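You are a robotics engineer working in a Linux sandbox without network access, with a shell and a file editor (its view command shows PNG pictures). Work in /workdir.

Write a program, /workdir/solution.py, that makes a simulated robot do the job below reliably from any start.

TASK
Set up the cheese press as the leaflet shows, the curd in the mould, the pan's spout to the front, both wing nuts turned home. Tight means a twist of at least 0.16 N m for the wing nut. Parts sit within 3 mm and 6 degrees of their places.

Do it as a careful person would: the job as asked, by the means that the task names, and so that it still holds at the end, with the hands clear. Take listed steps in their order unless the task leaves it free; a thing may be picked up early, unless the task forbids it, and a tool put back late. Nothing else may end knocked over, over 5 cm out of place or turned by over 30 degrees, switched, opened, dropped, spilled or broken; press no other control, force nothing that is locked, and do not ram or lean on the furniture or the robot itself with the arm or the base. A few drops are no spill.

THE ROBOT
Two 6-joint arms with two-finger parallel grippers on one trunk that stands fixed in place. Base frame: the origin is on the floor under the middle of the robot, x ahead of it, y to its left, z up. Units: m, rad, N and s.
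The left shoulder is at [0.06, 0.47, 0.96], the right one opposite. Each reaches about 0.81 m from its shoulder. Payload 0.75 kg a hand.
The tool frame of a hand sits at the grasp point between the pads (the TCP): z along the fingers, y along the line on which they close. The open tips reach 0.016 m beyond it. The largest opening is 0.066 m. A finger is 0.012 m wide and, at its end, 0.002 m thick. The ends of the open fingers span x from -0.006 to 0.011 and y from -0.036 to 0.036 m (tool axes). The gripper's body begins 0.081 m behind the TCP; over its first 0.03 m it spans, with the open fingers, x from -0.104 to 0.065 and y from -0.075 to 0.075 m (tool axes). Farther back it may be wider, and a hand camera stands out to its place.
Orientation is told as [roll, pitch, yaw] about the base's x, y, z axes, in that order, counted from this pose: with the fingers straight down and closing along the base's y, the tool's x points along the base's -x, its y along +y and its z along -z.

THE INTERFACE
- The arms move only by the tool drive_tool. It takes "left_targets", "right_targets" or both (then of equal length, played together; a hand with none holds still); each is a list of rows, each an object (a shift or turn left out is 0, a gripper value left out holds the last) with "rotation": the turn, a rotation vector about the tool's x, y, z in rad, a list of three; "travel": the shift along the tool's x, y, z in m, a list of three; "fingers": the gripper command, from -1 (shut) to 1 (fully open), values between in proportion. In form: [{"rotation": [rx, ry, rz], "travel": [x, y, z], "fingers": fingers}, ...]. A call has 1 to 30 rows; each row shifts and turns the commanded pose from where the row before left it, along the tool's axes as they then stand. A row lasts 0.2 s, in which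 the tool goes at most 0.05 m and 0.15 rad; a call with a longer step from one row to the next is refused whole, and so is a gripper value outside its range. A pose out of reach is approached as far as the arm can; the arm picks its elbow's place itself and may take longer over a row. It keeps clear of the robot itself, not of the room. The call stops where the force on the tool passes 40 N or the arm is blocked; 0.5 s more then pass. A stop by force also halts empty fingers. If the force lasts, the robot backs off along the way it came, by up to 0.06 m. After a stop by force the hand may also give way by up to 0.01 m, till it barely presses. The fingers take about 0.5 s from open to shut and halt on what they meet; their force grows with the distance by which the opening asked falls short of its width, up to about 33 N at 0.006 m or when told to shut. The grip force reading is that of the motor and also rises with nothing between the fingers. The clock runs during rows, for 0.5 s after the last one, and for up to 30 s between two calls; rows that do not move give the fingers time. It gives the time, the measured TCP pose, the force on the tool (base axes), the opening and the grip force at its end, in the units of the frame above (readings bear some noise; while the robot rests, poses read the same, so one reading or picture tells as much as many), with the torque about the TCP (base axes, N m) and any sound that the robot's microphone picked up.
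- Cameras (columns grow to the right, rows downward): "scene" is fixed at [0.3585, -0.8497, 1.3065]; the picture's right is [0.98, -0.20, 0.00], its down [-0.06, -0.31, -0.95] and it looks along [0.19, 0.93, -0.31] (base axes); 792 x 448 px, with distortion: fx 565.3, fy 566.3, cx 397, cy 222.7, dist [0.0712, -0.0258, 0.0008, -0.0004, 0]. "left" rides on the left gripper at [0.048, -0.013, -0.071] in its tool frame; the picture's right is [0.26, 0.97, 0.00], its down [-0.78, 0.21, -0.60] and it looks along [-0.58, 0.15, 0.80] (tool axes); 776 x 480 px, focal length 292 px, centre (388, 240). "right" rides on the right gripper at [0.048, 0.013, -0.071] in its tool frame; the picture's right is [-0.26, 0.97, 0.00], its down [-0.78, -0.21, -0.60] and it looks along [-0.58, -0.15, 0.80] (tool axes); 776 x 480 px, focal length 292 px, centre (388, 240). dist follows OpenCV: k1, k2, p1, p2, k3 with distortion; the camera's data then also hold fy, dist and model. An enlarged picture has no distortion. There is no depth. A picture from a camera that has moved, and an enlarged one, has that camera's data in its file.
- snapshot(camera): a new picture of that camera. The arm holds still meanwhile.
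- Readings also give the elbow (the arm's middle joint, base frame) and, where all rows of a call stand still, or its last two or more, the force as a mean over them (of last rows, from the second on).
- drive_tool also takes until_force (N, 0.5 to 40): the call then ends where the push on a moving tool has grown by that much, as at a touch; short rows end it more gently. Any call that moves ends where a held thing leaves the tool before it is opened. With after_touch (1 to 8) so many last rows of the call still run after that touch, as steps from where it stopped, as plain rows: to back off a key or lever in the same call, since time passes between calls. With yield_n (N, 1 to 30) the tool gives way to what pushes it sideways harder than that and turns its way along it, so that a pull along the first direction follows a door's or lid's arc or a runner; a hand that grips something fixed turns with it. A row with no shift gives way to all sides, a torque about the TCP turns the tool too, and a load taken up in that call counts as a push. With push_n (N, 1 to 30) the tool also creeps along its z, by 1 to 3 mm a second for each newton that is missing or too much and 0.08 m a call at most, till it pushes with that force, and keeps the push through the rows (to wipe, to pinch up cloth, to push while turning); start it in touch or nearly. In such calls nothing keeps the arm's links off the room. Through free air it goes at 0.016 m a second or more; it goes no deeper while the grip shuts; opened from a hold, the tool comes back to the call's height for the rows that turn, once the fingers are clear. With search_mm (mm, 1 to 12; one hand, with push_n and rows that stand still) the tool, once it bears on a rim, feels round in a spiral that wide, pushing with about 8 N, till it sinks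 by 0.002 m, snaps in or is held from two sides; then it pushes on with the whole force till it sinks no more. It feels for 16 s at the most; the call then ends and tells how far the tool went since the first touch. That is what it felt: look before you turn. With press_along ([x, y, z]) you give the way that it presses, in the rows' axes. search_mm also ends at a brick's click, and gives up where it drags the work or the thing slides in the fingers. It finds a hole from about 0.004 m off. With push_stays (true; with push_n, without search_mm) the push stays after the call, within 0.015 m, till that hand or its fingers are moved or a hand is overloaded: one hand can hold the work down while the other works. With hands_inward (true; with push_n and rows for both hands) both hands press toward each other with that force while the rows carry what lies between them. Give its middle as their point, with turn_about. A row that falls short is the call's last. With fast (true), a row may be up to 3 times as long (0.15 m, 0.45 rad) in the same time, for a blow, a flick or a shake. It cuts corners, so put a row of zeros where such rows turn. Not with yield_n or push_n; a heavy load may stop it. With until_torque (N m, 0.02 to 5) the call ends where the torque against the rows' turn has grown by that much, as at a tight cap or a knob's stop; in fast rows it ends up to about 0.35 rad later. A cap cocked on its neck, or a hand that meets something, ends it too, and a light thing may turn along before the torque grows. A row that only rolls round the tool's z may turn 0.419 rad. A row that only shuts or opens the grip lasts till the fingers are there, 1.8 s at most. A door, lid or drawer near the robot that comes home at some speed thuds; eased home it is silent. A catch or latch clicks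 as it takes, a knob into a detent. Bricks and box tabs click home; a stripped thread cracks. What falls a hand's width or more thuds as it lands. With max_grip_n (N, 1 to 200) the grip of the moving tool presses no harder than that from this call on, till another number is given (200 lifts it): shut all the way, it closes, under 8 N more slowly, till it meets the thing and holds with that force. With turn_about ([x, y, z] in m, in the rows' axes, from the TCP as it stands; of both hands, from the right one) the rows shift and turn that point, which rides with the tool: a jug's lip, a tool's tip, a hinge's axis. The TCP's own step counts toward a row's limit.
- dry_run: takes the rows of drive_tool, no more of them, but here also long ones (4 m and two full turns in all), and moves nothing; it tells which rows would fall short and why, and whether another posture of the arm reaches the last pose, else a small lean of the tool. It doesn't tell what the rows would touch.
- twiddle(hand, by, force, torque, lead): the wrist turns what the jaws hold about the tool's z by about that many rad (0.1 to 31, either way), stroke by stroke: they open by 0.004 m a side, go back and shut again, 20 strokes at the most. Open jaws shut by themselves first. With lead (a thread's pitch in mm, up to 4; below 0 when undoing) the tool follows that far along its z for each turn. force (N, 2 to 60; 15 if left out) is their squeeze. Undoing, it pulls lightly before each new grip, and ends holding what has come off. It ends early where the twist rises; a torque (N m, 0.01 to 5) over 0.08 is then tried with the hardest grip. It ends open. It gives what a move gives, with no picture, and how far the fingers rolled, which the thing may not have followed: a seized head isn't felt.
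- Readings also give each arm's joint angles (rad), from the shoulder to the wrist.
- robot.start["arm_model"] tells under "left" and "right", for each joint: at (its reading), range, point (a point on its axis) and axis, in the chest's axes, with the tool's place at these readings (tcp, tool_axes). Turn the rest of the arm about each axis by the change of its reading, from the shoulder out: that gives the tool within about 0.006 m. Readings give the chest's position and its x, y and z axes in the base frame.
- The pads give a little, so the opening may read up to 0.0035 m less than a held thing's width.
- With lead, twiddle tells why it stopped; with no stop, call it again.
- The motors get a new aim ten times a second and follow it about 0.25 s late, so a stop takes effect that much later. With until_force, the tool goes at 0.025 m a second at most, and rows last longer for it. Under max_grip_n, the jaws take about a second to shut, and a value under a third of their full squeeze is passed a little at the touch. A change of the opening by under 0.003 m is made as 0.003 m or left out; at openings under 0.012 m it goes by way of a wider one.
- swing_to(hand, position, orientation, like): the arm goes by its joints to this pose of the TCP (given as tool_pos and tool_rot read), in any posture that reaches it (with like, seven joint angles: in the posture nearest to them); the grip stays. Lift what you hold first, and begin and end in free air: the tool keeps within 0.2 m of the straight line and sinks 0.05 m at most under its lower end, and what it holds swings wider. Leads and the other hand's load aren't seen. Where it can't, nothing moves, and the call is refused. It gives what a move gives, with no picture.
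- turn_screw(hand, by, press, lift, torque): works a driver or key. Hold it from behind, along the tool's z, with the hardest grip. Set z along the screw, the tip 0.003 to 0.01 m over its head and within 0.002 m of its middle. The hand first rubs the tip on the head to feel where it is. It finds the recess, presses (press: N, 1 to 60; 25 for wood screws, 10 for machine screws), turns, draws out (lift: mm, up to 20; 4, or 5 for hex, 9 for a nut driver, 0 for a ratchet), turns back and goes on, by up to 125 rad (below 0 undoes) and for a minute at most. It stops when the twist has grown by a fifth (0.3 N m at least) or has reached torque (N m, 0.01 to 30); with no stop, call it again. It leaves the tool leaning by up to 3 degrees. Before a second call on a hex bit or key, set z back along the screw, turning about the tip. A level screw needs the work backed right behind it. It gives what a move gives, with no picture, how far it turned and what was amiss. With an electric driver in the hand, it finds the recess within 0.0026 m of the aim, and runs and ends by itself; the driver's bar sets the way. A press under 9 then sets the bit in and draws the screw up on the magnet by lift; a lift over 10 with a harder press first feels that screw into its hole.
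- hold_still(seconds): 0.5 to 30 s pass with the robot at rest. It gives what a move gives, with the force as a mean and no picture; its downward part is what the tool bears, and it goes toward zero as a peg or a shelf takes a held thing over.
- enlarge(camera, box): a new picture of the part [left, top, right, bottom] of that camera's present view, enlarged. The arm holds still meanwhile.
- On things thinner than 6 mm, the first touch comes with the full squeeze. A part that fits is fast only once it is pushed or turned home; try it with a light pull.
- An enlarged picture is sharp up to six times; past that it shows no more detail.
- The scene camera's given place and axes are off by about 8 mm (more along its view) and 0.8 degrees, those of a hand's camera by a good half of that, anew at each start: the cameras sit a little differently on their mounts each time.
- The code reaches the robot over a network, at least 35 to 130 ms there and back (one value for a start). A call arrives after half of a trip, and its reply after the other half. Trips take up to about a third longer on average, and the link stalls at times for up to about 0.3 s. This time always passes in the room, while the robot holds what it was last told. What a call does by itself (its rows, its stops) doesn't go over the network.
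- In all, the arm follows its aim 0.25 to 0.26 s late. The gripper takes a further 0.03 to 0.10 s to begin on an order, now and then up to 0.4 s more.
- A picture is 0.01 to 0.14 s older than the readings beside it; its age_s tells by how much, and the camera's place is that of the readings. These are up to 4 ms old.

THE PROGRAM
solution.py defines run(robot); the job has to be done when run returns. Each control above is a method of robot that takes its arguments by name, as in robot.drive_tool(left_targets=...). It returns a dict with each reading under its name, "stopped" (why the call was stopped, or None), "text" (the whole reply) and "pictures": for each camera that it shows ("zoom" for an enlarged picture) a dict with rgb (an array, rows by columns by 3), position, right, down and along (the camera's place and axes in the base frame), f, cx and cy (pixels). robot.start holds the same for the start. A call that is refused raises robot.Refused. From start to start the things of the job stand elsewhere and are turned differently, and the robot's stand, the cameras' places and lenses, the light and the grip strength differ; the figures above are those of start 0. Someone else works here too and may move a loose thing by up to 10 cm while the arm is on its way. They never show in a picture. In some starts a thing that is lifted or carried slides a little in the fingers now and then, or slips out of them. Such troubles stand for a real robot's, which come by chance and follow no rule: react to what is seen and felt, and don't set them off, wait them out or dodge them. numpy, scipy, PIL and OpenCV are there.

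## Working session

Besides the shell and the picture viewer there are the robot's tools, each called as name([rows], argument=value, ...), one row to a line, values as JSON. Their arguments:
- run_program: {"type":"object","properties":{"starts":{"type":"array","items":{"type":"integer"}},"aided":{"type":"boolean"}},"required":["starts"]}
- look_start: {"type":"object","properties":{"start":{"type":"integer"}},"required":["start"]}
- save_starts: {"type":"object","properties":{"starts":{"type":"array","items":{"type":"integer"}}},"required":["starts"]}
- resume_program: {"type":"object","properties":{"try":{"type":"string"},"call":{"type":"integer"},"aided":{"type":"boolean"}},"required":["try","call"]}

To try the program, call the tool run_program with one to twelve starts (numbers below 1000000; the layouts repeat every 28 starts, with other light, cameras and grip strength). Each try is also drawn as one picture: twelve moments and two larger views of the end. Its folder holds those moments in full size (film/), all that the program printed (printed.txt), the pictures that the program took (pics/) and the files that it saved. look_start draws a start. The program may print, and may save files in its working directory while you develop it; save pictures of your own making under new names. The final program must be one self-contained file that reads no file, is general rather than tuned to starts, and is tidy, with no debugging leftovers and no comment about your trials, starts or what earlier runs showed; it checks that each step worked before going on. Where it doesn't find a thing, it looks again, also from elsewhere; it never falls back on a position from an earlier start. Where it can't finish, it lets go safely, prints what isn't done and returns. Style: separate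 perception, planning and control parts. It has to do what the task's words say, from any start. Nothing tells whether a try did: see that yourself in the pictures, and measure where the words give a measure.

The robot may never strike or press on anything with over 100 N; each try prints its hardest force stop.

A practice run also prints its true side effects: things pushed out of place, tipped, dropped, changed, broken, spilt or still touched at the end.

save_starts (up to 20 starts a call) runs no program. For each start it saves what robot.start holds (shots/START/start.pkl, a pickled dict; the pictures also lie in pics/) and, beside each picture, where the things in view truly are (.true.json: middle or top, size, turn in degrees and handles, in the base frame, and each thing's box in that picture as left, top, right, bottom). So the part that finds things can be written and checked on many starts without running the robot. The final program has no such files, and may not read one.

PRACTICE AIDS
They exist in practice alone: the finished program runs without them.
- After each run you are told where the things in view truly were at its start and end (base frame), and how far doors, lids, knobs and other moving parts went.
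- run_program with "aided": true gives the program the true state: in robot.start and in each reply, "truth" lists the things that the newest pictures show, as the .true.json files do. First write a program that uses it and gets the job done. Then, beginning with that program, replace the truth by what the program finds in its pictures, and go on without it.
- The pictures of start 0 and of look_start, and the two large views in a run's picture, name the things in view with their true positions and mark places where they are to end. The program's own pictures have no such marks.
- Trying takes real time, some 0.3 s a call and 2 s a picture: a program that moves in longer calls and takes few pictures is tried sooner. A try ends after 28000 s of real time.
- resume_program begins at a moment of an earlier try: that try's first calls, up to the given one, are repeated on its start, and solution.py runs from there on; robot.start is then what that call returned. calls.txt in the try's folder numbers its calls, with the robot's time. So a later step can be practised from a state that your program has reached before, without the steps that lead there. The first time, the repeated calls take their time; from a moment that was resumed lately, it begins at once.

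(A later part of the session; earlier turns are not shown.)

```bash
cd /workdir && cat src/n_skills.py
```

```text
# ---- Skills -----------------------------------------------------------------------------

class Lost(Trouble):
    """A thing is not where it was thought to be."""

    def __init__(self, thing):
        super().__init__(f"the {thing.kind.name} was lost from sight")
        self.thing = thing


class Worker:
    """Both arms and what they know."""

    LOOKOUTS = np.array([[0.29, 0.34, 0.75, 0.74, 1.63, 1.43], [0.7, -0.11, 1.35, 0.41, 1.23, 2.07],
                         [-0.31, 0.15, 1.0, 0.23, 1.41, 2.77], [-0.34, -0.53, 1.69, 0.67, 1.55, 1.22],
                         [0.75, -0.15, 1.2, 0, 1.95, 0], [1.14, -0.03, 1.29, -0.7, 1.4, -2.69],
                         [0.77, 0.13, 1.08, -0.45, 1.31, -2.56], [0.22, 0.3, 0.82, -0.93, 1.91, -2.85]])

    def __init__(self, robot):
        self.arms = [Arm(robot, "right"), Arm(robot, "left")]
        self.world, self.lost = None, []

    # Getting about

    def room(self, arm=None):
        """What is in the way of an arm: all but its own load, and a hand that offers it something."""
        hands = [(hand_shape(other.opening), other.tool) for other in self.arms if other is not arm and other.load]
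        return Room(self.world, self.arms, [arm.load.thing] if arm and arm.load else [], hands)

    def go(self, arm, goal):
        if np.isnan(goal).any():
            raise Trouble(f"the {arm.side} arm does not reach there")
        if abs(arm.q - goal).max() > 0.03:
            arm.go(plan_path(self.room(arm), arm, goal))

    def travel(self, arm, goal, opening=None):
        """Clears the other arm away and goes to a posture, with the fingers as narrow as may be."""
        for other in self.arms:
            if other is not arm and not other.load:
                self.go(other, PARKED * other.mirror)
        if opening and opening < arm.opening - 3 * MM:
            if self.room(arm).crowding(arm, arm.q, travel_probe(opening)) > 1:
                self.go(arm, PARKED * arm.mirror)
            arm.open(opening)
        self.go(arm, goal)
        if opening and opening > arm.opening + 3 * MM:
            arm.open(opening)

    def look_at(self, points, direction, distance):
        arm, posture = plan_view(self.room(), self.arms, points, unit(direction), distance)
        self.travel(arm, posture, FULL_OPENING)
        return arm.close_up(points)

    # Finding things

    def look_round(self):
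        """Pictures of the whole workplace from high above it."""
        shots = []
        for arm in self.arms:
            for posture in self.LOOKOUTS * arm.mirror:
                if self.world:
                    self.travel(arm, posture, FULL_OPENING)
                else:
                    arm.go([posture])
                shots.append(arm.snapshot())
            arm.go([PARKED * arm.mirror])
        return shots

    def look_over(self, point):
        """Pictures of the surroundings of a point from three sides."""
        ring = [*point[:2], self.world.height + 0.04] + 0.1 * turn(Z, circle(8))[:, :3, 0]
        return [self.look_at(ring, np.array(direction), 0.24) for direction in ([-0.6, 0, 1], [0, -0.5, 1], [0, 0.5, 1])]

    def find(self, kind, survey, near=None):
        """Adds one more thing of a kind to the world; a doubtful find gets a close look."""
        for thing, support in search(self.world, survey, kind, near):
            if support < SURE and self.world.backdrop is not None:
                shots = [self.look_at(thing.corners, np.array([-0.4, side, 1]), 0.14) for side in (-0.4, 0.4)]
                thing.pose, support = fit_pose(shots, *thing.body, doubt(5, 2, 5, 10), narrowing(8), others=self.world.bodies())
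            if support > SEEN + 0.05:
                thing.pose = levelled(thing.pose) if kind in (BASE, BOARD) else thing.pose
                self.world.things.append(thing)
                return thing
        return None

    def get_to_know(self):
        """Calibrates the arms and finds all things."""
        for arm in self.arms:
            arm.swing(np.r_[arm.q[0], arm.q[1] - 0.3, arm.q[2:4], 1.9, arm.q[5]])
        shots = self.look_round()
        for arm in self.arms:
            calibrate_camera(arm, [shot for shot in shots if shot.arm is arm])
        for shot in shots:
            shot.calibrate()
        height, _ = calibrate_joints(self.arms, shots)
        self.world, survey = World(height), Survey(shots, height)
        for kind in (BOARD, BOARD, BASE):
            if not self.find(kind, survey):
                raise Trouble(f"no {kind.name} to be seen")
        self.world.chart_fixtures(survey)
        self.world.chart_counter(survey)
        for kind in (GRID, FOLLOWER, PAN, CURD, BAR, MOULD, NUT, NUT, PUSHER, WASHER, WASHER, SPRING, SPRING):
            if not self.find(kind, survey) and not self.find(kind, Survey(self.look_round(), height)):
                raise Trouble(f"no {kind.name} to be seen")
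        self.world.chart_counter(survey)

    def find_again(self, thing):
        """Looks for a thing near its last place, then everywhere."""
        world = self.world
        for near in (thing.centre, None):
            survey = Survey(self.look_round() if near is None else self.look_over(near), world.height)
            sought = world.press if thing.kind is BASE else [thing]
            known, world.things = world.things, [other for other in world.things if other not in sought]
            try:
                found = self.find(thing.kind, survey, near)
            finally:
                world.things = known
            if found and thing.kind is BASE:
                world.move_press(found.pose @ turn(Z, math.pi * (found.pose[:3, 0] @ thing.pose[:3, 0] < 0)))
            elif found:
                thing.pose = found.pose
            if found:
                return
        raise Trouble(f"the {thing.kind.name} is nowhere to be seen")

    def find_front(self):
        """Turns the base's frame so that its lettered side is toward -y."""
        base, scores = self.world.base, {}
        for side in sorted((-1, 1), key=lambda side: side * base.pose[0, 1]):
            face = carry(base.pose, [(x, side * 0.081, 0.014) for x in np.linspace(-0.1, 0.1, 9)])
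            shot = self.look_at(np.r_[face, face + 0.03 * Z], side * base.pose[:3, 1] + 0.8 * Z, 0.2)
            if not measure_press(self.world, [shot], doubt(4, 1, 0, 2), 8):
                raise Lost(base)
            scores[side] = lettering(shot, base, side)
            if not 2.5 < scores[side] < 8:
                break
        side = max(scores, key=scores.get)
        if (side > 0) == (scores[side] > 2.5):
            base.pose = base.pose @ turn(Z, math.pi)

    # Taking and putting down

    def grasp(self, thing, visit):
        """Grips a thing, unless it lies so differently that the plan has to be made anew."""
        arm, grip, planned = visit.arm, visit.grip, thing.corners
        squared = HOME if visit.spot.giver else invert(thing.pose) @ visit.spot.pose

        def tool(back=0.0):
            return thing.pose @ squared @ grip.tool @ shift(-back * Z)

        self.travel(arm, arm.posture(tool(APPROACH)), grip.opening)
        if not measure_thing(self.world, [arm.close_up(thing.corners, 1.6)], thing, doubt(4, 1.5, 4, 8), 10):
            raise Lost(thing)
        if norm(thing.corners - planned, axis=1).max() > 0.012:
            return False
        arm.glide(tool(0.018))
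        if not measure_thing(self.world, [arm.close_up(thing.corners)], thing, doubt(1, 0.7, 2, 3), 3):
            raise Lost(thing)
        arm.settle(tool(), 1.2 * MM)
        arm.shut(CURD_GRIP if thing.kind is CURD else 200)
        if not arm.grips(grip.width):
            self.let_go(arm, grip.opening)
            raise Lost(thing)
        held = invert(arm.tool) @ thing.pose @ squared
        arm.load = Load(thing, shift(-carry(held, place_of(grip.tool))[1] * Y) @ held, grip.width)
        return True

    def take(self, thing, visit):
        arm = visit.arm
        if self.grasp(thing, visit):
            for giver in self.arms:
                if giver.load and giver is not arm:
                    self.let_go(giver, giver.load.width + FINGER_PLAY)
                    self.go(giver, PARKED * giver.mirror)
            arm.glide(shift(visit.spot.rise * Z) @ arm.tool)
            self.check_load(arm)

    def check_load(self, arm, also=()):
        """Measures how the held thing sits in the fingers, in a picture that also shows some other points.

        The squeezed curd is out of shape, so it is only felt.
        """
        load, shape = arm.load, arm.load.thing.kind.shape
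        shot = arm.close_up(np.array([*carry(arm.tool @ load.pose, shape.corners), *also]))
        seen = arm.grips(load.width) and (load.thing.kind is CURD or measure_load(shot, load))
        load.thing.pose = arm.tool @ load.pose
        if not seen:
            raise Lost(load.thing)
        shot.blockers.append(load.thing.body)
        return shot

    def let_go(self, arm, opening):
        arm.open(opening)
        arm.glide(arm.tool @ shift(-APPROACH * Z))

    def put_down(self, visit):
        arm, load = visit.arm, visit.arm.load
        thing, pose = load.thing, visit.spot.pose @ visit.grip.tool @ load.pose
        self.travel(arm, arm.posture(shift(visit.spot.rise * Z) @ pose @ invert(load.pose)))
        if thing not in self.lost:
            self.check_load(arm)
        arm.settle(shift(6 * MM * Z) @ pose @ invert(load.pose), 1.5 * MM)
        arm.glide(shift(-0.5 * MM * Z) @ pose @ invert(load.pose), 0.03)
        thing.pose = pose
        self.let_go(arm, visit.grip.opening)
        if not measure_thing(self.world, [arm.close_up(thing.corners, 1.6)], thing, doubt(3, 1, 4, 6), 8):
            raise Lost(thing)

    def hand_over(self, giving, taking):
        giver = giving.arm
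        self.travel(giver, giver.posture(giving.spot.pose @ giving.grip.tool))
        self.check_load(giver)
        self.take(giver.load.thing, taking)

    def bring(self, thing, goals, rise=0.03):
        """Takes a thing, by way of other places if need be; returns the visit that puts it at a goal."""
        for _ in range(12):
            visits = plan_transfer(self.world, self.arms, thing, goals, rise)
            if not visits[0].arm.load:
                self.take(thing, visits[0])
            elif visits[0].spot.final:
                return visits[0]
            elif visits[0].spot.giver:
                self.hand_over(*visits[:2])
            else:
                self.put_down(visits[0])
                rise = 0.03
        raise Trouble(f"the {thing.kind.name} could not be taken")

    def set_aside(self, thing, keep_out=()):
        spots = stagings(self.world, thing, keep_out)
        self.put_down(self.bring(thing, [Spot(spot.pose, cost=spot.cost, final=True) for spot in spots[:300]]))

    # Moving the base

    def drag(self, pull):
        arm, world = pull.arm, self.world
        self.travel(arm, arm.posture(world.base.pose @ pull.grip @ shift(-APPROACH * Z)), ROD_OPENING)
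        if not measure_press(world, [arm.snapshot()], doubt(4, 1, 0, 2), 8):
            raise Lost(world.base)
        arm.settle(world.base.pose @ pull.grip, 1.5 * MM)
        arm.shut()
        start = arm.tool
        arm.glide(shift(pull.travel + DRAG_LAG * unit(pull.travel)) @ start, 0.04)
        arm.relax()
        world.move_press(dragged(world.base.pose, pull.rod, (place_of(arm.tool) - place_of(start))[None] * [1, 1, 0])[0, -1])
        self.let_go(arm, ROD_OPENING)
        if not measure_press(world, [arm.snapshot()], doubt(4, 1, 0, 5), 14):
            raise Lost(world.base)

    def place_base(self):
        """Clears the way and slides the base to where the arms can work on it."""
        world = self.world
        for _ in range(3):
            goal = plan_workplace(world, self.arms)
            if misplacement(world.base.pose, goal) < 0.012:
                return
            way = swept_by_base(world.base.pose, goal)
            for thing in world.things:
                if thing.kind not in (BASE, BOARD) and min(Placed(*body).distance(thing.corners).min() for body in way) < 0:
                    self.set_aside(thing, way)
            for _ in range(12):
                if misplacement(world.base.pose, goal) < 0.012:
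                    return
                pull = plan_pull(world, self.arms, goal)
                if not pull:
                    break
                self.drag(pull)

    # Seating a part

    def sight_seat(self, step, shots):
        """Measures the press from all pictures that show it, then the guide's place across the last view."""
        world, marks = self.world, step.landmarks(self.world)
        shots = [shot for shot in shots if shot.shows(marks).mean() > 0.3]
        if shots and not measure_press(world, shots, doubt(1.5, 0.7, 0, 0.8), 6 if len(shots) < 3 else 3):
            raise Lost(world.base)
        if shots and step.guide is not BASE:
            measure_thing(world, shots[-2:], world.part(step.guide), doubt(0.7, 0.5, 0, 0), 2)
        elif shots and step.x:
            along = marks[0] - shots[-1].eye
            measure_press(world, shots[-1:], np.array([0, 1, 0.7, 0, 0, 0]) * MM, 2,
                          shift(marks[0]) @ turn(Z, math.atan2(along[1], along[0])))

    def insert(self, step, visit):
        """Lines the held part up with its guide, lowers it and lets it go."""
        arm, world = visit.arm, self.world
        load, shape = arm.load, step.kind.shape
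        spot = invert(step.place(world)) @ visit.spot.pose @ visit.grip.tool @ load.pose
        release = place_of(invert(step.place(world)) @ visit.spot.pose)[2]
        entry = (step.entry - step.height) * MM

        def wanted(height):
            return step.place(world) @ shift((height - release) * Z) @ spot

        def tool_at(height):
            return wanted(height) @ invert(load.pose)

        def off_by(height):
            return load.thing.corners - carry(wanted(height), shape.corners)

        def line_up(aside):
            for _ in range(3):
                arm.settle(shift(aside) @ tool_at(entry + 4 * MM))
                self.sight_seat(step, [*shots, self.check_load(arm, step.landmarks(world))])
                if norm((off_by(entry) - aside).mean(0)[:2]) < 0.9 * MM:
                    break

        def sinks(height, aside, speed):
            arm.glide(shift(aside) @ tool_at(height if height > MM else -0.5 * MM), speed)
            self.check_load(arm)
            proud = off_by(height)[:, 2]
            return (proud.max() if step.kind is BAR else proud.mean()) < 5 * MM

        shots = []
        for posture in plan_sightings(self.room(arm), arm, tool_at(entry + 0.016), step.landmarks(world)):
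            self.travel(arm, posture)
            shots.append(self.check_load(arm, step.landmarks(world)))
            self.sight_seat(step, shots)
        if norm(carry(visit.grip.tool @ load.pose, shape.centre) - shape.centre) > 5 * MM:
            raise Trouble(f"the {step.kind.name} has slid in the fingers")
        self.travel(arm, arm.posture(tool_at(entry + 0.016)))
        trial = entry - 10 * MM if entry - release > 16 * MM else release
        for attempt, bearing in enumerate(CHANCE.uniform(0, 2 * math.pi) + 2 * math.pi / 3 * np.arange(5)):
            aside = 1.5 * MM * turn(Z, bearing)[:3, 0] * (attempt > 1)
            line_up(aside)
            if sinks(trial, aside, 0.02) and (trial == release or sinks(release, 0 * aside, 0.04)):
                break
            arm.glide(tool_at(entry + 8 * MM), 0.04)
        else:
            arm.glide(tool_at(entry + 0.016))
            raise Trouble(f"the {step.kind.name} does not go in")
        load.thing.pose = wanted(0)
        self.let_go(arm, visit.grip.opening)
        self.check_seat(step, load.thing, arm)

    def check_seat(self, step, thing, arm):
        seat, way = thing.pose, (step.entry - step.height) * MM
        shot = arm.close_up(np.r_[thing.corners, thing.corners + min(way, 0.025) * Z], 1.3)
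        if not measure_on_guide(self.world, shot, thing, way):
            raise Lost(thing)
        off = difference(seat, thing.pose)
        if norm(off[:2]) > (8 if thing.kind is CURD else 4) * MM or abs(off[2]) > 4.5 * MM or norm(off[3:5]) > 5 * DEG:
            raise Trouble(f"the {step.kind.name} does not sit right")
        thing.pose = seat @ nudge(off * [1, 1, 0, 0, 0, 1])
        self.world.seated[step] = thing

    def look_into_press(self, *parts):
        """Measures the press and some of its parts from above."""
        world = self.world
        top = parts[0].corners * [1, 1, 0] + max(other.corners[:, 2].max() for other in world.press[1:]) * Z
        shot = self.look_at(np.r_[top, carry(world.base.pose, PLINTH.corners * [0.7, 0.7, 0] + 0.028 * Z)], Z, 0.24)
        if not measure_press(world, [shot], doubt(2, 0.7, 0, 1), 6):
            raise Lost(world.base)
        for part in parts:
            measure_thing(world, [shot], part, doubt(2.5, 0, 0, 0), 7, FAINT)
        return shot

    def slide(self, part, move, overshoot=0 * Z):
        """Grips a seated part and moves it on its seat."""
        visit = plan_transfer(self.world, self.arms, part, [Spot(move @ part.pose, 0, final=True)], 0)[0]
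        arm, before = visit.arm, part.pose
        if self.grasp(part, visit):
            goal = move @ before @ invert(visit.spot.pose) @ arm.tool
            arm.glide(shift(overshoot) @ goal, 0.02)
            arm.settle(goal)
            self.let_go(arm, visit.grip.opening)
            part.pose = move @ before

    def align(self, step):
        """Sees to it that a seated part is in the middle of the press, with its spout or tab as on the leaflet."""
        world, part = self.world, self.world.seated[step]
        for _ in range(4):
            shot = self.look_into_press(part, *world.press[3:4])
            if part.kind.period:
                measure_heading([shot], part, world.bodies([part]), 27 * DEG)
            seat = world.base.pose @ step.seat
            off = difference(seat, part.pose) * [1, 1, 0, 0, 0, part.kind.period > 0]
            if norm(off[:2]) < 2 * MM and abs(off[5]) < 3.5 * DEG:
                return
            self.slide(part, seat @ invert(seat @ nudge(off)))
        del world.seated[step]
        raise Trouble(f"the {step.kind.name} does not sit right")

    def centre_curd(self):
        """Pushes the curd to the middle with the mould, which has a little play."""
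        world = self.world
        curd, mould = world.part(CURD), world.part(MOULD)
        for _ in range(3):
            self.look_into_press(mould, curd)
            places = np.array([place_of(part.pose) for part in (world.base, mould, curd)]) * [1, 1, 0]
            if cdist(places, places).max() < 2.4 * MM:
                return
            off = places[2] - places[:2]
            self.slide(mould, shift(places[0] - places[1]), -6 * MM * unit(off.sum(0)) * (norm(off, axis=1).max() > 1.5 * MM))
            curd.pose = shift(-0.6 * off[0]) @ curd.pose

    def fit(self, step):
        world, seat = self.world, step.place(self.world)
        if step not in world.seated:
            thing = min((thing for thing in world.all(step.kind) if thing not in world.press),
                        key=lambda thing: norm(thing.centre - place_of(seat)) - any(
                            arm.load and arm.load.thing is thing for arm in self.arms))
            above = place_of(seat)[2] + (step.entry + 16 - step.height) * MM - thing.corners[:, 2].min()
            on_guide = norm((thing.centre - carry(seat, step.kind.shape.centre))[:2]) < 0.02
            self.insert(step, self.bring(thing, step.goals(seat), max(0.03, above * on_guide)))
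        if step.kind in (PAN, GRID, PUSHER):
            self.align(step)
        elif step.kind is CURD:
            self.centre_curd()

    # Turning a nut

    def reach_nut(self, nut):
        """Puts an open hand round a nut; returns the arm, its lean and the bearing at which its strokes end."""
        arm, lean, last = plan_strokes(Room(self.world, self.arms, [nut]), self.arms, nut.pose)

        def tool():
            return stroke_tools(place_of(nut.pose) + WING_HEIGHT * Z, last + 45 * DEG, lean)

        self.travel(arm, arm.posture(tool() @ shift(-APPROACH * Z)), STROKE_OPENING)
        if not measure_press(self.world, [arm.snapshot()], doubt(3, 1, 0, 2), 8):
            raise Lost(self.world.base)
        arm.glide(tool())
        self.watch_nut(arm, nut)
        return arm, lean, last

    def watch_nut(self, arm, nut):
        """Measures a nut on its rod; returns how far it lags behind the turns that it was given."""
        expected = heading(nut.pose)
        if not measure_nut(self.world, arm.close_up(nut.corners, 2), nut):
            raise Lost(self.world.base)
        return wrap(heading(nut.pose) - expected, math.pi)

    def face_nut(self, arm, nut, lean, last):
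        """Swings the open hand round a nut to where the next stroke begins."""
        point, first, _ = nut_grip(nut.pose, last)
        now = first + wrap(heading(arm.tool, 1) - math.pi / 2 - first)
        arm.follow([arm.posture(stroke_tools(point, np.linspace(now, first, 12)[1:], lean))], 0.2, rest=1)

    def stroke(self, arm, nut, lean, last, squeeze, most=math.pi, **options):
        """Grips a nut by its hub or by its wing tips, turns it clockwise and lets it go."""
        point, first, width = nut_grip(nut.pose, last)
        sweep = min(first - last, most)
        arm.settle(stroke_tools(point, first, lean), 1.2 * MM)
        arm.shut(squeeze)
        if not arm.grips(width):
            arm.open(STROKE_OPENING)
            raise Trouble("the nut was not gripped")
        arm.follow([arm.posture(stroke_tools(point, np.linspace(first, first - sweep, 12)[1:], lean))], 0.1, rest=2, **options)
        nut.pose = nut.pose @ turn(Z, -sweep) @ shift(-PITCH * sweep / (2 * math.pi) * Z)
        arm.open(STROKE_OPENING)

    # Mishaps

    def recover(self):
        """Gets the hands free and finds what was lost."""
        for arm in self.arms:
            if arm.load and not arm.grips(arm.load.width):
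                self.lost += [arm.load.thing] * (arm.load.thing not in self.lost)
                arm.open(arm.load.width + FINGER_PLAY)
            elif arm.load and self.lost:
                self.set_aside(arm.load.thing)
        while self.lost:
            self.find_again(self.lost[-1])
            self.lost.pop()

    def persist(self, task, *arguments):
        """Does a task; after a mishap it sorts things out and tries again, as long as there is hope."""
        patience = 12
        while True:
            try:
                self.recover()
                return task(*arguments)
            except Trouble as trouble:
                if isinstance(trouble, Lost) and trouble.thing not in self.lost:
                    self.lost.append(trouble.thing)
                patience -= 2 if isinstance(trouble, (Lost, Stopped)) else 3
                if patience <= 0:
                    raise
```

```bash
cd /workdir && cat src/d_calibration.py src/z_job.py exp/f2.py exp/harness.txt mk.py dev.py
```

```text
# ---- Calibration: the cameras against the fingers, the joints against the counter's speckles ----

class Shot(View):
    """A picture of a hand camera, with the joint readings at which it was taken."""

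    def __init__(self, picture, arm):
        super().__init__(picture, None)
        told = shift(picture["position"])
        axes = np.stack([picture["right"], picture["down"], picture["along"]], 1)
        told[:3, :3] = Rotation.from_matrix(axes).as_matrix()
        self.arm, self.opening = arm, arm.opening
        self.reading = joint_angles(arm.shoulder, told @ invert(CAMERA_MOUNT[arm.side]))
        self.calibrate()

    def calibrate(self):
        self.tool = tool_pose(self.arm.shoulder, self.reading + self.arm.offsets)
        self.pose = self.tool @ self.arm.mount
        self.blockers = [(fingers_shape(self.opening), self.tool)]

    def in_hand(self):
        """The same picture, with the tool frame for its world."""
        view = copy.copy(self)
        view.pose, view.blockers = self.arm.mount, [(fingers_shape(self.opening), HOME)]
        return view

    def free_of_fingers(self):
        mask = np.full(self.rgb.shape[:2], 255, np.uint8)
        for solid in fingers_shape(self.opening).solids:
            outline = self.project(carry(self.tool, solid.corners))[0].clip(-9000, 9000)
            cv2.fillConvexPoly(mask, cv2.convexHull(outline.astype(np.int32)), 0)
        return cv2.erode(mask, np.ones((7, 7), np.uint8))


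def calibrate_camera(arm, shots):
    views = [shot.in_hand() for shot in shots]
    for view in views:
        view.blockers = []
    spread = np.r_[[4 * MM] * 3, [0.6 * DEG] * 3]
    fits = [fit_pose(views, FingerEdges(shots[0].opening), shift(guess * MM), spread,
                     np.array([6, 3, 1.5, 1, 0.5, 0.5]) * MM, pivot=arm.mount)
            for guess in np.r_[[[0, 0, 0]], 5 * np.eye(3), -5 * np.eye(3), np.outer([10, -10], arm.mount[:3, 2])]]
    fingers, support = max(fits, key=lambda fit: fit[1])
    arm.mount = invert(fingers) @ arm.mount
    return support


class Chart:
    """A level patch of the workplace as a picture from straight above."""

    def __init__(self, low, high, cell):
        self.low, self.cell = np.array(low, float), cell
        rows, columns = np.ceil((np.array(high) - low) / cell).astype(int)
        self.spots = self.spot(np.stack(np.meshgrid(np.arange(columns), np.arange(rows)), -1))

    def spot(self, pixels):
        return self.low + np.asarray(pixels)[..., ::-1] * self.cell

    def pixel(self, spots):
        return ((np.asarray(spots)[..., :2] - self.low) / self.cell)[..., ::-1]

    def lookup(self, shot, height):
        """The shot's pixel for each spot on a level, and how steeply it is seen there (0: not at all)."""
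        points = np.dstack([self.spots, np.full(self.spots.shape[:2], height)])
        pixels = shot.project(points)[0].astype(np.float32)
        seen = cv2.remap(shot.free_of_fingers(), pixels, None, cv2.INTER_NEAREST) > 0
        return pixels, np.float32(seen * (shot.eye[2] - height) / norm(points - shot.eye, axis=-1))


WORKPLACE = ([0.2, -0.85], [0.9, 0.85])
USUAL_COUNTER_HEIGHT = 0.91


def speckles(shot, chart, height):
    pixels, steepness = chart.lookup(shot, height)
    grey = cv2.remap(cv2.cvtColor(shot.rgb, cv2.COLOR_RGB2GRAY), pixels, None, cv2.INTER_LINEAR)
    mask = cv2.erode(np.uint8(steepness > 0.6), np.ones((11, 11), np.uint8))
    sift = cv2.SIFT_create(2500, contrastThreshold=0.012)
    unique = {point.pt: point for point in sift.detect(grey, mask) if point.size < 8}
    points, looks = sift.compute(grey, [cv2.KeyPoint(*point.pt, point.size, 0) for point in unique.values()])
    return chart.spot(np.reshape([point.pt for point in points], (-1, 2))), looks


def common_speckles(first, second):
    """The same spots of the counter in two charts, which may lie some centimetres apart."""
    (spots_a, looks_a), (spots_b, looks_b) = first, second
    if min(len(spots_a), len(spots_b)) < 20:
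        return None
    near = np.uint8(cdist(spots_a, spots_b) < 0.09)
    matches = cv2.BFMatcher().knnMatch(looks_a, looks_b, 2, near)
    pairs = np.array([(m[0].queryIdx, m[0].trainIdx) for m in matches
                      if len(m) == 2 and m[0].distance < 0.75 * m[1].distance])
    if len(pairs) < 20:
        return None
    a, b = spots_a[pairs[:, 0]], spots_b[pairs[:, 1]]
    agree = cv2.findHomography(a, b, cv2.RANSAC, 1.2 * MM)[1].ravel() > 0
    keep = np.flatnonzero(agree)[::1 + agree.sum() // 50]
    return (a[keep], b[keep]) if agree.sum() >= 15 else None


def calibrate_joints(arms, shots):
    """Finds the joints' offsets and the counter's height; returns that height and the misfit left."""
    chart = Chart(*WORKPLACE, 1.2 * MM)
    features = [speckles(shot, chart, USUAL_COUNTER_HEIGHT) for shot in shots]
    owners, rays = [], []
    for i, j in itertools.combinations(range(len(shots)), 2):
        common = common_speckles(features[i], features[j])
        if common is not None:
            owners += [(i, j)] * len(common[0])
            rays.append([carry(invert(shots[k].pose), np.insert(spots, 2, USUAL_COUNTER_HEIGHT, axis=1))
                         for k, spots in zip((i, j), common)])
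    if len(owners) < 200:
        raise Trouble("the counter shows too little pattern to calibrate the arms")
    owners, rays = np.array(owners).T, np.concatenate(rays, axis=1)
    arm_of = [arms.index(shot.arm) for shot in shots]
    shoulders, mounts = np.array([arm.shoulder for arm in arms]), np.array([arm.mount for arm in arms])
    readings = np.array([shot.reading for shot in shots])
    jitter = np.r_[[0.1 * MM] * 3, [0.5e-3] * 3]
    spread = np.r_[0.03, np.tile(np.r_[0.02, 0.02, 0.02, 0.06, 0.03, 0.06, [0.15 * MM] * 3, [1.5e-3] * 3], len(arms)),
                   np.tile(jitter, len(shots))]

    def unpack(x):
        x = x * spread
        per_arm, per_shot = x[1:1 + 12 * len(arms)].reshape(-1, 12), x[1 + 12 * len(arms):].reshape(-1, 6)
        return USUAL_COUNTER_HEIGHT + x[0], per_arm[:, :6], mounts @ nudge(per_arm[:, 6:]), nudge(per_shot)

    def gaps(x):
        height, offsets, cameras, shakes = unpack(x)
        poses = (tool_pose(shoulders[arm_of], readings + offsets[arm_of]) @ cameras[arm_of] @ shakes)[owners]
        ways = np.einsum("...ij,...j->...i", poses[..., :3, :3], rays)
        spots = poses[..., :2, 3] + ways[..., :2] * (height - poses[..., 2:3, 3]) / ways[..., 2:]
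        return spots[0] - spots[1]

    x = np.zeros(len(spread))
    for tolerance in np.array([40, 10, 4, 2, 1, 0.6, 0.6, 0.6]) * MM:
        gap = gaps(x)
        weight = np.repeat(1 / (1 + (gap ** 2).sum(1) / tolerance ** 2) / tolerance, 2)
        slope = np.stack([(gaps(x + step) - gap).ravel() * 1e3 for step in 1e-3 * np.eye(len(x))], 1) * weight[:, None]
        x -= np.linalg.solve(slope.T @ slope + np.eye(len(x)), slope.T @ (gap.ravel() * weight) + x)
    height, offsets, cameras, _ = unpack(x)
    for arm, offset, camera in zip(arms, offsets, cameras):
        arm.offsets, arm.mount = offset, camera
    for shot in shots:
        shot.calibrate()
    return height, np.median(norm(gaps(x), axis=1))


# ======================================================================================
# THE JOB
# ======================================================================================

def set_up_press(worker):
    worker.get_to_know()
    worker.find_front()
    worker.place_base(plan_workplace(worker.world, worker.arms)[0])
    for step in STEPS:
        worker.fit(step)
def tnut(nut):
    t = min(truth(NUT), key=lambda t: norm(np.array(t['centre']) - nut.centre), default=None); b = truth(BASE)
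    return t and 'true z %.1f yaw %.0f' % ((t['foot_top_z'][0] - (b[0]['foot_top_z'][0] if b else D.worker.world.height)) * 1e3, t['yaw'])
def run_down(w, step):
    nut = w.world.seated[step]; checkpoint('run_down')
    arm, lean, last = w.reach_nut(nut)
    for i in range(45):
        w.face_nut(arm, nut, lean, last); lag = w.watch_nut(arm, nut)
        h = difference(w.world.base.pose, nut.pose)[2] * 1e3
        L('nut h %.1f yaw %.0f lag %.0f' % (h, heading(nut.pose) / DEG, lag / DEG), tnut(nut))
        if h < 217.6 or (lag > 20 * DEG and h < 219): break
        w.stroke(arm, nut, lean, last, 8)
    arm.glide(arm.tool @ shift(-APPROACH * Z))
def main(w):
    if not w.world.seated:
        w.persist(w.find_front)
        w.persist(w.place_base)
    for step in STEPS:
        if step not in w.world.seated: w.persist(w.fit, step)
    for step in STEPS[-2:]: w.persist(run_down, w, step)
    checkpoint('end')

# ---- dev harness ----
import base64 as _b64, zlib as _zl, sys as _sys, os as _os
KINDS = {k.name: k for k in (BASE, PAN, GRID, MOULD, CURD, FOLLOWER, PUSHER, BAR, SPRING, WASHER, NUT, BOARD)}
TRUE_NAME = {'base': 'press base', 'pan': 'drip pan', 'grid': 'draining grid', 'mould': 'cheese mould', 'curd': 'wrapped curd', 'follower': 'follower disc', 'pusher': 'pusher block', 'bar': 'pressure bar', 'spring': 'press spring', 'washer': 'spring washer', 'nut': 'wing nut'}
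class D: robot = None; first = 0; n = 0; depth = 0; t0 = _tm.time(); worker = None; draw = True
def L(*a):
    with open('log.txt', 'a') as f: print('#%d t%.0f r%.0f' % (D.first + len(D.robot.log), D.robot.last.get('time_s', 0), _tm.time() - D.t0), ' ' * D.depth, *a, file=f)
def pack(w):
    W = w.world
    return dict(cal=[(a.offsets, a.mount) for a in w.arms], h=W.height, things=[(t.kind.name, t.pose) for t in W.things], fx=W.fixtures[0][1], front=W.front, side=W.side,
                bd=np.packbits(W.backdrop < 0), seated=[(STEPS.index(s), W.things.index(t)) for s, t in W.seated.items()])
def unpack(w, d):
    for a, (o, m) in zip(w.arms, d['cal']): a.offsets, a.mount = o, m
    W = w.world = World(d['h']); W.things = [Thing(KINDS[n], T) for n, T in d['things']]; W.fixtures = [(RESTS, d['fx']), (STAKES, d['fx'])]; W.front, W.side = d['front'], d['side']
    W.chart = Chart(*WORKPLACE, Survey.CELL); sh = W.chart.spots.shape[:2]; f = np.unpackbits(d['bd'])[:sh[0] * sh[1]].reshape(sh)
    W.backdrop = (distance_transform_edt(1 - f) - distance_transform_edt(f)) * W.chart.cell
    W.seated = {STEPS[i]: W.things[j] for i, j in d['seated']}
def checkpoint(tag):
    w = D.worker
    if w.world is None or w.world.backdrop is None or any(a.load for a in w.arms): return
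    n = D.first + max([0] + [e['n'] for e in D.robot.log if e['name'] in ('drive_tool', 'swing_to')])
    _pk.dump(pack(w), open('state_%d.pkl' % n, 'wb')); L('checkpoint', n, tag)
def _name(shape): return next((k.name for k in KINDS.values() if k.shape is shape), 'press' if isinstance(shape, Shape) else 'fingers')
_fit0, _seek0 = fit_pose, seek_pose
def fit_pose(*a, **k): return _logged(_fit0, *a, **k)
def seek_pose(*a, **k): return _logged(_seek0, *a, **k)
def _logged(_fit, views, shape, pose, spread, reaches, pivot=None, others=()):
    new, support = _fit(views, shape, pose, spread, reaches, pivot, others)
    caller = _sys._getframe(2).f_code.co_name
    if caller == 'seek_pose': return new, support
    if caller not in ('measure_afresh', 'calibrate_camera'):
        D.n += 1; c = place_of(pivot) if pivot is not None and caller != 'measure_load' else carry(pose, shape.centre)
        L('fit%d' % D.n, caller[8:], _name(shape), 'v%d sup %.2f' % (len(views), support), 'd', (carry(new @ invert(pose), c) - c) * 1e3, (pose[:3, :3] @ difference(pose, new)[3:] / DEG).round(1))
        if D.draw:
            v = views[-1]; im = v.rgb[..., ::-1].copy()
            for u in v.project(visible_edges(v, shape, new, others, None)[0])[0]: cv2.circle(im, (int(u[0] * 16), int(u[1] * 16)), 16, (255, 0, 255), -1, cv2.LINE_AA, 4)
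            cv2.putText(im, '%d %s %s %.2f' % (D.n, caller[8:], _name(shape), support), (5, 30), 0, 1, (0, 255, 255), 2)
            cv2.imwrite('fit%03d.jpg' % D.n, im, [cv2.IMWRITE_JPEG_QUALITY, 70])
    return new, support
def _say(x):
    if isinstance(x, Thing): return '%s%s t%d' % (x.kind.name, (x.centre * 1e3).round(), slant(x.pose) / DEG)
    if isinstance(x, Step): return 'step%d:%s' % (STEPS.index(x), x.kind.name)
    if isinstance(x, Arm): return x.side
    if isinstance(x, Pull): return '<%s rod %d %s>' % (x.arm.side, x.rod * 1e3, (x.travel[:2] * 1e3).round())
    if isinstance(x, Kind): return x.name
    if isinstance(x, Visit):
        T = x.spot.pose @ x.grip.tool
        return '<%s lean %d az %d at %s c%.1f%s>' % (x.arm.side, math.copysign(180 - slant(T) / DEG, -T[2, 0]), heading(T, 1) / DEG - 90, (place_of(x.spot.pose) * 1e3).round(), x.cost, ' FINAL' if x.spot.final else ' AIR' if x.spot.giver else '')
    if isinstance(x, (list, tuple)) and len(x) < 7: return '[' + ' '.join(map(_say, x)) + ']'
    if isinstance(x, np.ndarray): return '%s y%.0f' % ((place_of(x) * 1e3).round(), heading(x) / DEG) if x.shape == (4, 4) else str(x) if x.size < 7 else ''
    return '%.3g' % x if isinstance(x, (float, int)) else ''
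def _traced(f, mark=False):
    def g(*a, **k):
        if mark: checkpoint(f.__name__ + ' ' + ' '.join(map(_say, a)))
        planning = f.__name__.startswith('plan') or f.__name__ == 'lettering'
        if not planning: L(f.__name__, *map(_say, a))
        D.depth += 1; t = _tm.time()
        try: r = f(*a, **k)
        except Trouble as e: L('!!', f.__name__, type(e).__name__, e); raise
        finally: D.depth -= 1
        if planning: L(f.__name__, '->', _say(r), '%.0fs' % (_tm.time() - t))
        return r
    return g
for _n in TRACE_METHODS:
    if hasattr(Worker, _n): setattr(Worker, _n, _traced(getattr(Worker, _n), _n in MARKS))
for _n in 'plan_transfer plan_workplace plan_pull plan_strokes lettering'.split(): globals()[_n] = _traced(globals()[_n])
_settle = Arm.settle
def _s(a, tool, *r):
    n = len(D.robot.log); _settle(a, tool, *r); L('settle', len(D.robot.log) - n, (place_of(a.tool) - place_of(tool)) * 1e3)
Arm.settle = _s
_shut = Arm.shut
def _h(a, *r): _shut(a, *r); L('shut -> %.1f' % (a.opening * 1e3), 'F', a.force)
Arm.shut = _h
_winit = Worker.__init__
def _wi(w, robot): _winit(w, robot); D.worker = w
Worker.__init__ = _wi
def truth(kind): return [t for t in getattr(D.robot, 'truth_now', []) if t['name'] == TRUE_NAME[kind.name]]
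_final_run = globals().get('run')
def run(robot):
    D.robot = robot = Tap(robot)
    try:
        states = _pk.loads(_zl.decompress(_b64.b64decode(STATES)))
        if 'resume' in states:
            D.first = states['call']; w = Worker(robot); unpack(w, states['resume'])
            for a in w.arms: a.swing(a.q)
            main(w)
        elif states:
            s = min(states, key=lambda k: norm(np.array(k) - robot.start['pictures']['scene']['position']))
            w = Worker(robot); unpack(w, states[s])
            for a in w.arms:
                a.swing(np.r_[a.q[0], a.q[1] - 0.3, a.q[2:4], 1.9, a.q[5]]); a.go([PARKED * a.mirror])
            main(w)
        else: _final_run(robot)
    except Exception:
        print(''.join(_tb.format_exc().splitlines(True)[-8:])); L(_tb.format_exc())
    L('end'); robot.save()
"""mk.py final | full | exp/x.py s1 s2 ... | exp/x.py RUN:call"""
import sys, glob, pickle, zlib, base64, os, numpy as np, json, py_compile
src=''.join(open(f).read() for f in sorted(glob.glob('/workdir/src/[a-z]_*.py')))
a=sys.argv[1:]
if a[0]!='final':
    states={}
    if len(a)>1 and ':' in a[1]:
        r,c=a[1].split(':'); states=dict(resume=pickle.load(open(f'/workdir/runs/{r}/state_{c}.pkl','rb')),call=int(c))
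    else:
        for s in map(int,a[1:]):
            run=('010' if s<6 else '013' if s<17 else '019')+'_start%d'%s
            h,things,fx,bd,fr,sd=pickle.load(open('/workdir/old/w%d.pkl'%s,'rb')); c=pickle.load(open(f'/workdir/runs/{run}/cal.pkl','rb'))[1]
            key=tuple(pickle.load(open(f'/workdir/shots/{s}/start.pkl','rb'))['pictures']['scene']['position'])
            states[key]=dict(cal=[c['right'],c['left']],h=h,things=things,fx=fx,front=fr,side=sd,bd=np.packbits(bd<0),seated=[])
    src+=open('/workdir/src/tap.txt').read()+"STATES = %r\n"%base64.b64encode(zlib.compress(pickle.dumps(states)))
    src+="TRACE_METHODS = 'get_to_know find_again find_front take put_down drag place_base insert fit set_aside turn_nut tighten look_round hand_over press_down inspect centre_curd align slide'.split(); MARKS = ('fit', 'place_base', 'turn_nut', 'find_front', 'inspect')\n"
    src+=open('/workdir/exp/harness.txt').read()
    if a[0]!='full': src+=open(a[0]).read()
open('/workdir/solution.py','w').write(src); py_compile.compile('/workdir/solution.py',doraise=True); print(src.count('\n'),'lines')
import json, glob, pickle, os, sys, time
from PIL import Image
for _f in sorted(glob.glob('/workdir/src/[a-z]_*.py')): exec(compile(open(_f).read(), _f, 'exec'))
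np.set_printoptions(precision=2,suppress=True,linewidth=200)
from sheet import sheet
def picture(f):
    c=json.load(open(f.replace('.png','.json')))
    c={k:(np.array(v) if isinstance(v,list) else v) for k,v in c.items()}
    c['rgb']=np.array(Image.open(f).convert('RGB')); return c
def rawpose(c):
    T=shift(c['position']); u,s,vt=np.linalg.svd(np.stack([c['right'],c['down'],c['along']],1)); T[:3,:3]=u@vt; return T
def draw(view,bodies,scale=1,crop=None,step=None,col=(255,0,255),others=()):
    im=cv2.resize(view.rgb,None,fx=scale,fy=scale,interpolation=cv2.INTER_CUBIC)
    for i,(s,T) in enumerate(bodies):
        P,_=visible_edges(view,s,T,[b for j,b in enumerate(bodies) if j!=i]+list(others),step or s.radius/30)
        for u in (view.project(P)[0]+.5)*scale-.5: cv2.circle(im,(int(u[0]*16),int(u[1]*16)),12,col,-1,cv2.LINE_AA,4)
    if crop is not None:
        x0,y0,x1,y1=(np.array(crop)*scale).astype(int); im=im[max(0,y0):y1,max(0,x0):x1]
    return im
def measure(make,par,views,poses,spread,reaches=(2,1,.6,.4,.4,.4),fixed=(),sig=3.0,tool_fit=True):
    """fit shape parameters (mm) and one pose per view"""
    par=dict(par); names=[k for k in par if k not in fixed]; poses=[p.copy() for p in poses]; p0=dict(par); tot=np.zeros((len(views),6))
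    for reach in reaches:
        rows=[];nv=len(views)
        for i,v in enumerate(views):
            s=(make(i,**par)); T=poses[i]; eye=carry(invert(T),v.eye); step=s.radius/50
            P,D=s.edges(eye,step); Pw=carry(T,P); m=v.shows(Pw,[(s,T)]); piv=shift(carry(T,s.centre))
            tr=trace_edges(v,Pw[m],D[m]@T[:3,:3].T,piv,reach*MM)
            G=np.zeros((m.sum(),len(names)+6*nv)); G[:,len(names)+6*i:len(names)+6*i+6]=tr.gain
            for j,k in enumerate(names):
                for e in (1e-3,-1e-3,1e-4):
                    P2=make(i,**{**par,k:par[k]+e}).edges(eye,step)[0]
                    if P2.shape==P.shape and abs(P2-P).max()<1e-4: G[:,j]=(((P2-P)[m]@T[:3,:3].T)*tr.gain[:,:3]).sum(1)/e; break
                else: print('no jac',k)
            tr.gain=G; rows.append(vars(tr).values())
        tr=EdgeTrace(*joined(rows)); sp=np.r_[[sig]*len(names),np.tile(spread,nv)]; st=np.zeros(len(sp))
        cur=np.r_[[par[k]-p0[k] for k in names],tot.ravel()]
        for tol in (3,2.5,2,1.5,1.2):
            o,t=matched_edges(tr,st,tol); W=tr.gain.T*t*.3
            H=W@tr.gain+np.diag(sp**-2.); st=np.linalg.solve(H,W@o-cur/sp**2)
        for j,k in enumerate(names): par[k]+=st[j]
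        for i in range(nv):
            piv=shift(carry(poses[i],make(i,**par).centre)); d=st[len(names)+6*i:][:6]; tot[i]+=d; poses[i]=piv@nudge(d)@invert(piv)@poses[i]
    sd=np.sqrt(np.diag(np.linalg.inv(H)))
    print(' '.join(f'{k}={par[k]:.2f}({sd[j]:.2f})' for j,k in enumerate(names)),'support %.2f'%t.mean())
    return par,poses
class FakeRobot:
    def __init__(s,start): s.start=pickle.load(open(f'/workdir/shots/{start%28}/start.pkl','rb'))
def truth_of(start): return json.load(open(f'/workdir/shots/{start%28}/pics/000_scene.true.json'))['things']
def load_survey(run,n=16,cal=True):
    start=int(run.split('start')[-1]); rb=FakeRobot(start); arms={s:Arm(rb,s) for s in ('right','left')}
    fs=[f for f in sorted(glob.glob(f'/workdir/runs/{run}/pics/*.png')) if not f.split('/')[-1].startswith('000') and f[:-4].endswith(('left','right'))][:n]
    shots=[Shot(picture(f),arms[f[:-4].split('_')[-1]]) for f in fs]
    cf=f'/workdir/runs/{run}/cal.pkl'; h=None
    if cal:
        if not os.path.exists(cf):
            for a in arms.values(): calibrate_camera(a,[s for s in shots if s.arm is a])
            for s in shots: s.calibrate()
            h=calibrate_joints(list(arms.values()),shots)[0]
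            pickle.dump((h,{k:(a.offsets,a.mount) for k,a in arms.items()}),open(cf,'wb'))
        h,c=pickle.load(open(cf,'rb'))
        for k,a in arms.items(): a.offsets,a.mount=c[k]
        for s in shots: s.calibrate()
    return arms,shots,h
def true_pose(t,height=None):
    """pose with origin at the foot, for upright things"""
    return shift([*t['centre'][:2],t['foot_top_z'][0]])@turn(Z,t['yaw']*DEG)
def measure_shared(make,par,groups,spread,reaches=(2,1,.6,.4,.4,.4),fixed=(),sig=3.0,jit=(3e-4,3e-4,3e-4,1e-3,1e-3,1e-3)):
    """groups: [(views,pose)]; one pose for each group"""
    par=dict(par); names=[k for k in par if k not in fixed]; poses=[g[1].copy() for g in groups]; p0=dict(par); nv=len(groups); tot=np.zeros((nv,6))
    for reach in reaches:
        rows=[]; s=make(**par); step=s.radius/40
        for i,(views,_) in enumerate(groups):
          for v in views:
            T=poses[i]; eye=carry(invert(T),v.eye)
            P,D=s.edges(eye,step); Pw=carry(T,P); m=v.shows(Pw,[(s,T)]); piv=shift(carry(T,s.centre))
            if m.sum()<10: continue
            tr=trace_edges(v,Pw[m],D[m]@T[:3,:3].T,piv,reach*MM)
            G=np.zeros((m.sum(),len(names)+6*nv)); G[:,len(names)+6*i:len(names)+6*i+6]=tr.gain
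            for j,k in enumerate(names):
                for e in (1e-3,-1e-3,1e-4):
                    P2=make(**{**par,k:par[k]+e}).edges(eye,step)[0]
                    if P2.shape==P.shape and abs(P2-P).max()<1e-4: G[:,j]=(((P2-P)[m]@T[:3,:3].T)*tr.gain[:,:3]).sum(1)/e; break
            tr.gain=G; rows.append(vars(tr).values())
        tr=EdgeTrace(*joined(rows)); sp=np.r_[[sig]*len(names),np.tile(spread,nv)]; st=np.zeros(len(sp))
        cur=np.r_[[par[k]-p0[k] for k in names],tot.ravel()]
        for tol in (3,2.5,2,1.5,1.2):
            o,t=matched_edges(tr,st,tol); W=tr.gain.T*t*.3
            H=W@tr.gain+np.diag(sp**-2.); st=np.linalg.solve(H,W@o-cur/sp**2)
        for j,k in enumerate(names): par[k]+=st[j]
        for i in range(nv):
            piv=shift(carry(poses[i],s.centre)); d=st[len(names)+6*i:][:6]; tot[i]+=d; poses[i]=piv@nudge(d)@invert(piv)@poses[i]
    sd=np.sqrt(np.diag(np.linalg.inv(H)))
    print(' '.join(f'{k}={par[k]:.2f}({sd[j]:.2f})' for j,k in enumerate(names)),'support %.2f'%t.mean())
    return par,poses
KIND={'press base':'base','drip pan':'pan','draining grid':'grid','cheese mould':'mould','wrapped curd':'curd','follower disc':'follower','pusher block':'pusher','pressure bar':'bar','press spring':'spring','spring washer':'washer','wing nut':'nut','press parts board':'board','dairy board':'board'}
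def survey_run(s): return ('010' if s<6 else '013' if s<17 else '019')+'_start%d'%s
def all_truth(s):
    T={}
    for c in ('scene','left','right'):
        f=f'/workdir/shots/{s%28}/pics/000_{c}.true.json'
        if os.path.exists(f):
            for t in json.load(open(f))['things']:
                if t['name'] in KIND: T[(t['name'],tuple(t['centre']))]=t
    return list(T.values())
KINDS={k.name:k for k in (BASE,PAN,GRID,MOULD,CURD,FOLLOWER,PUSHER,BAR,SPRING,WASHER,NUT,BOARD)}
SHAPES={n:k.shape for n,k in KINDS.items()}

def load_world(s):
    h,things,fx,bd,fr,sd=pickle.load(open('/workdir/old/w%d.pkl'%s,'rb')); W=World(h); W.things=[Thing(KINDS[n],T) for n,T in things]
    W.fixtures=[(RESTS,fx),(STAKES,fx)]; W.backdrop=bd; W.front=fr; W.side=sd; W.chart=Chart(*WORKPLACE,Survey.CELL); return W
class Replay:
    """state of a run at a call: arms at the logged readings, world of the last checkpoint"""
    def __init__(s,run,call):
        s.run=run; s.log=pickle.load(open(f"/workdir/runs/{run}/log.pkl","rb")); start=int(run.split('start')[-1])
        n=max(k for k in (int(f.split('_')[-1][:-4]) for f in glob.glob(f'/workdir/runs/{run}/state_*.pkl')) if k<=call)
        d=pickle.load(open(f'/workdir/runs/{run}/state_{n}.pkl','rb')); rb=FakeRobot(start); s.arms=[Arm(rb,k) for k in ('right','left')]
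        for a,(o,m) in zip(s.arms,d['cal']): a.offsets,a.mount=o,m
        W=s.world=World(d['h']); W.things=[Thing(KINDS[n],T) for n,T in d['things']]; W.fixtures=[(RESTS,d['fx']),(STAKES,d['fx'])]; W.front,W.side=d['front'],d['side']
        W.chart=Chart(*WORKPLACE,Survey.CELL); sh=W.chart.spots.shape[:2]; f=np.unpackbits(d['bd'])[:sh[0]*sh[1]].reshape(sh)
        W.backdrop=(distance_transform_edt(1-f)-distance_transform_edt(f))*W.chart.cell; W.seated={STEPS[i]:W.things[j] for i,j in d['seated']}
        first=int(open(f'/workdir/runs/{run}/log.txt').readline()[1:].split()[0]); s.first=first-2 if first>8 else 0
        s.at(call)
    def at(s,call):
        for e in s.log:
            if e['n']+s.first<=call and 'left_tool_pos' in e:
                for a in s.arms: a.note(e)
    def shot(s,call):
        s.at(call); calls=[e for e in s.log if e['name'] in ('enlarge','snapshot')]
        fs=sorted((f for f in glob.glob(f'/workdir/runs/{s.run}/pics/*.png') if not f.split('/')[-1].startswith('000')),key=lambda f:int(f.split('/')[-1].split('_')[0]))[-len(calls):]
        i=next(i for i,e in enumerate(calls) if e['n']+s.first==call); e=calls[i]
        sh=Shot(picture(fs[i]),s.arms[e['kw']['camera']=='left']); sh.truth=e.get('truth'); sh.file=fs[i]; return sh
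```

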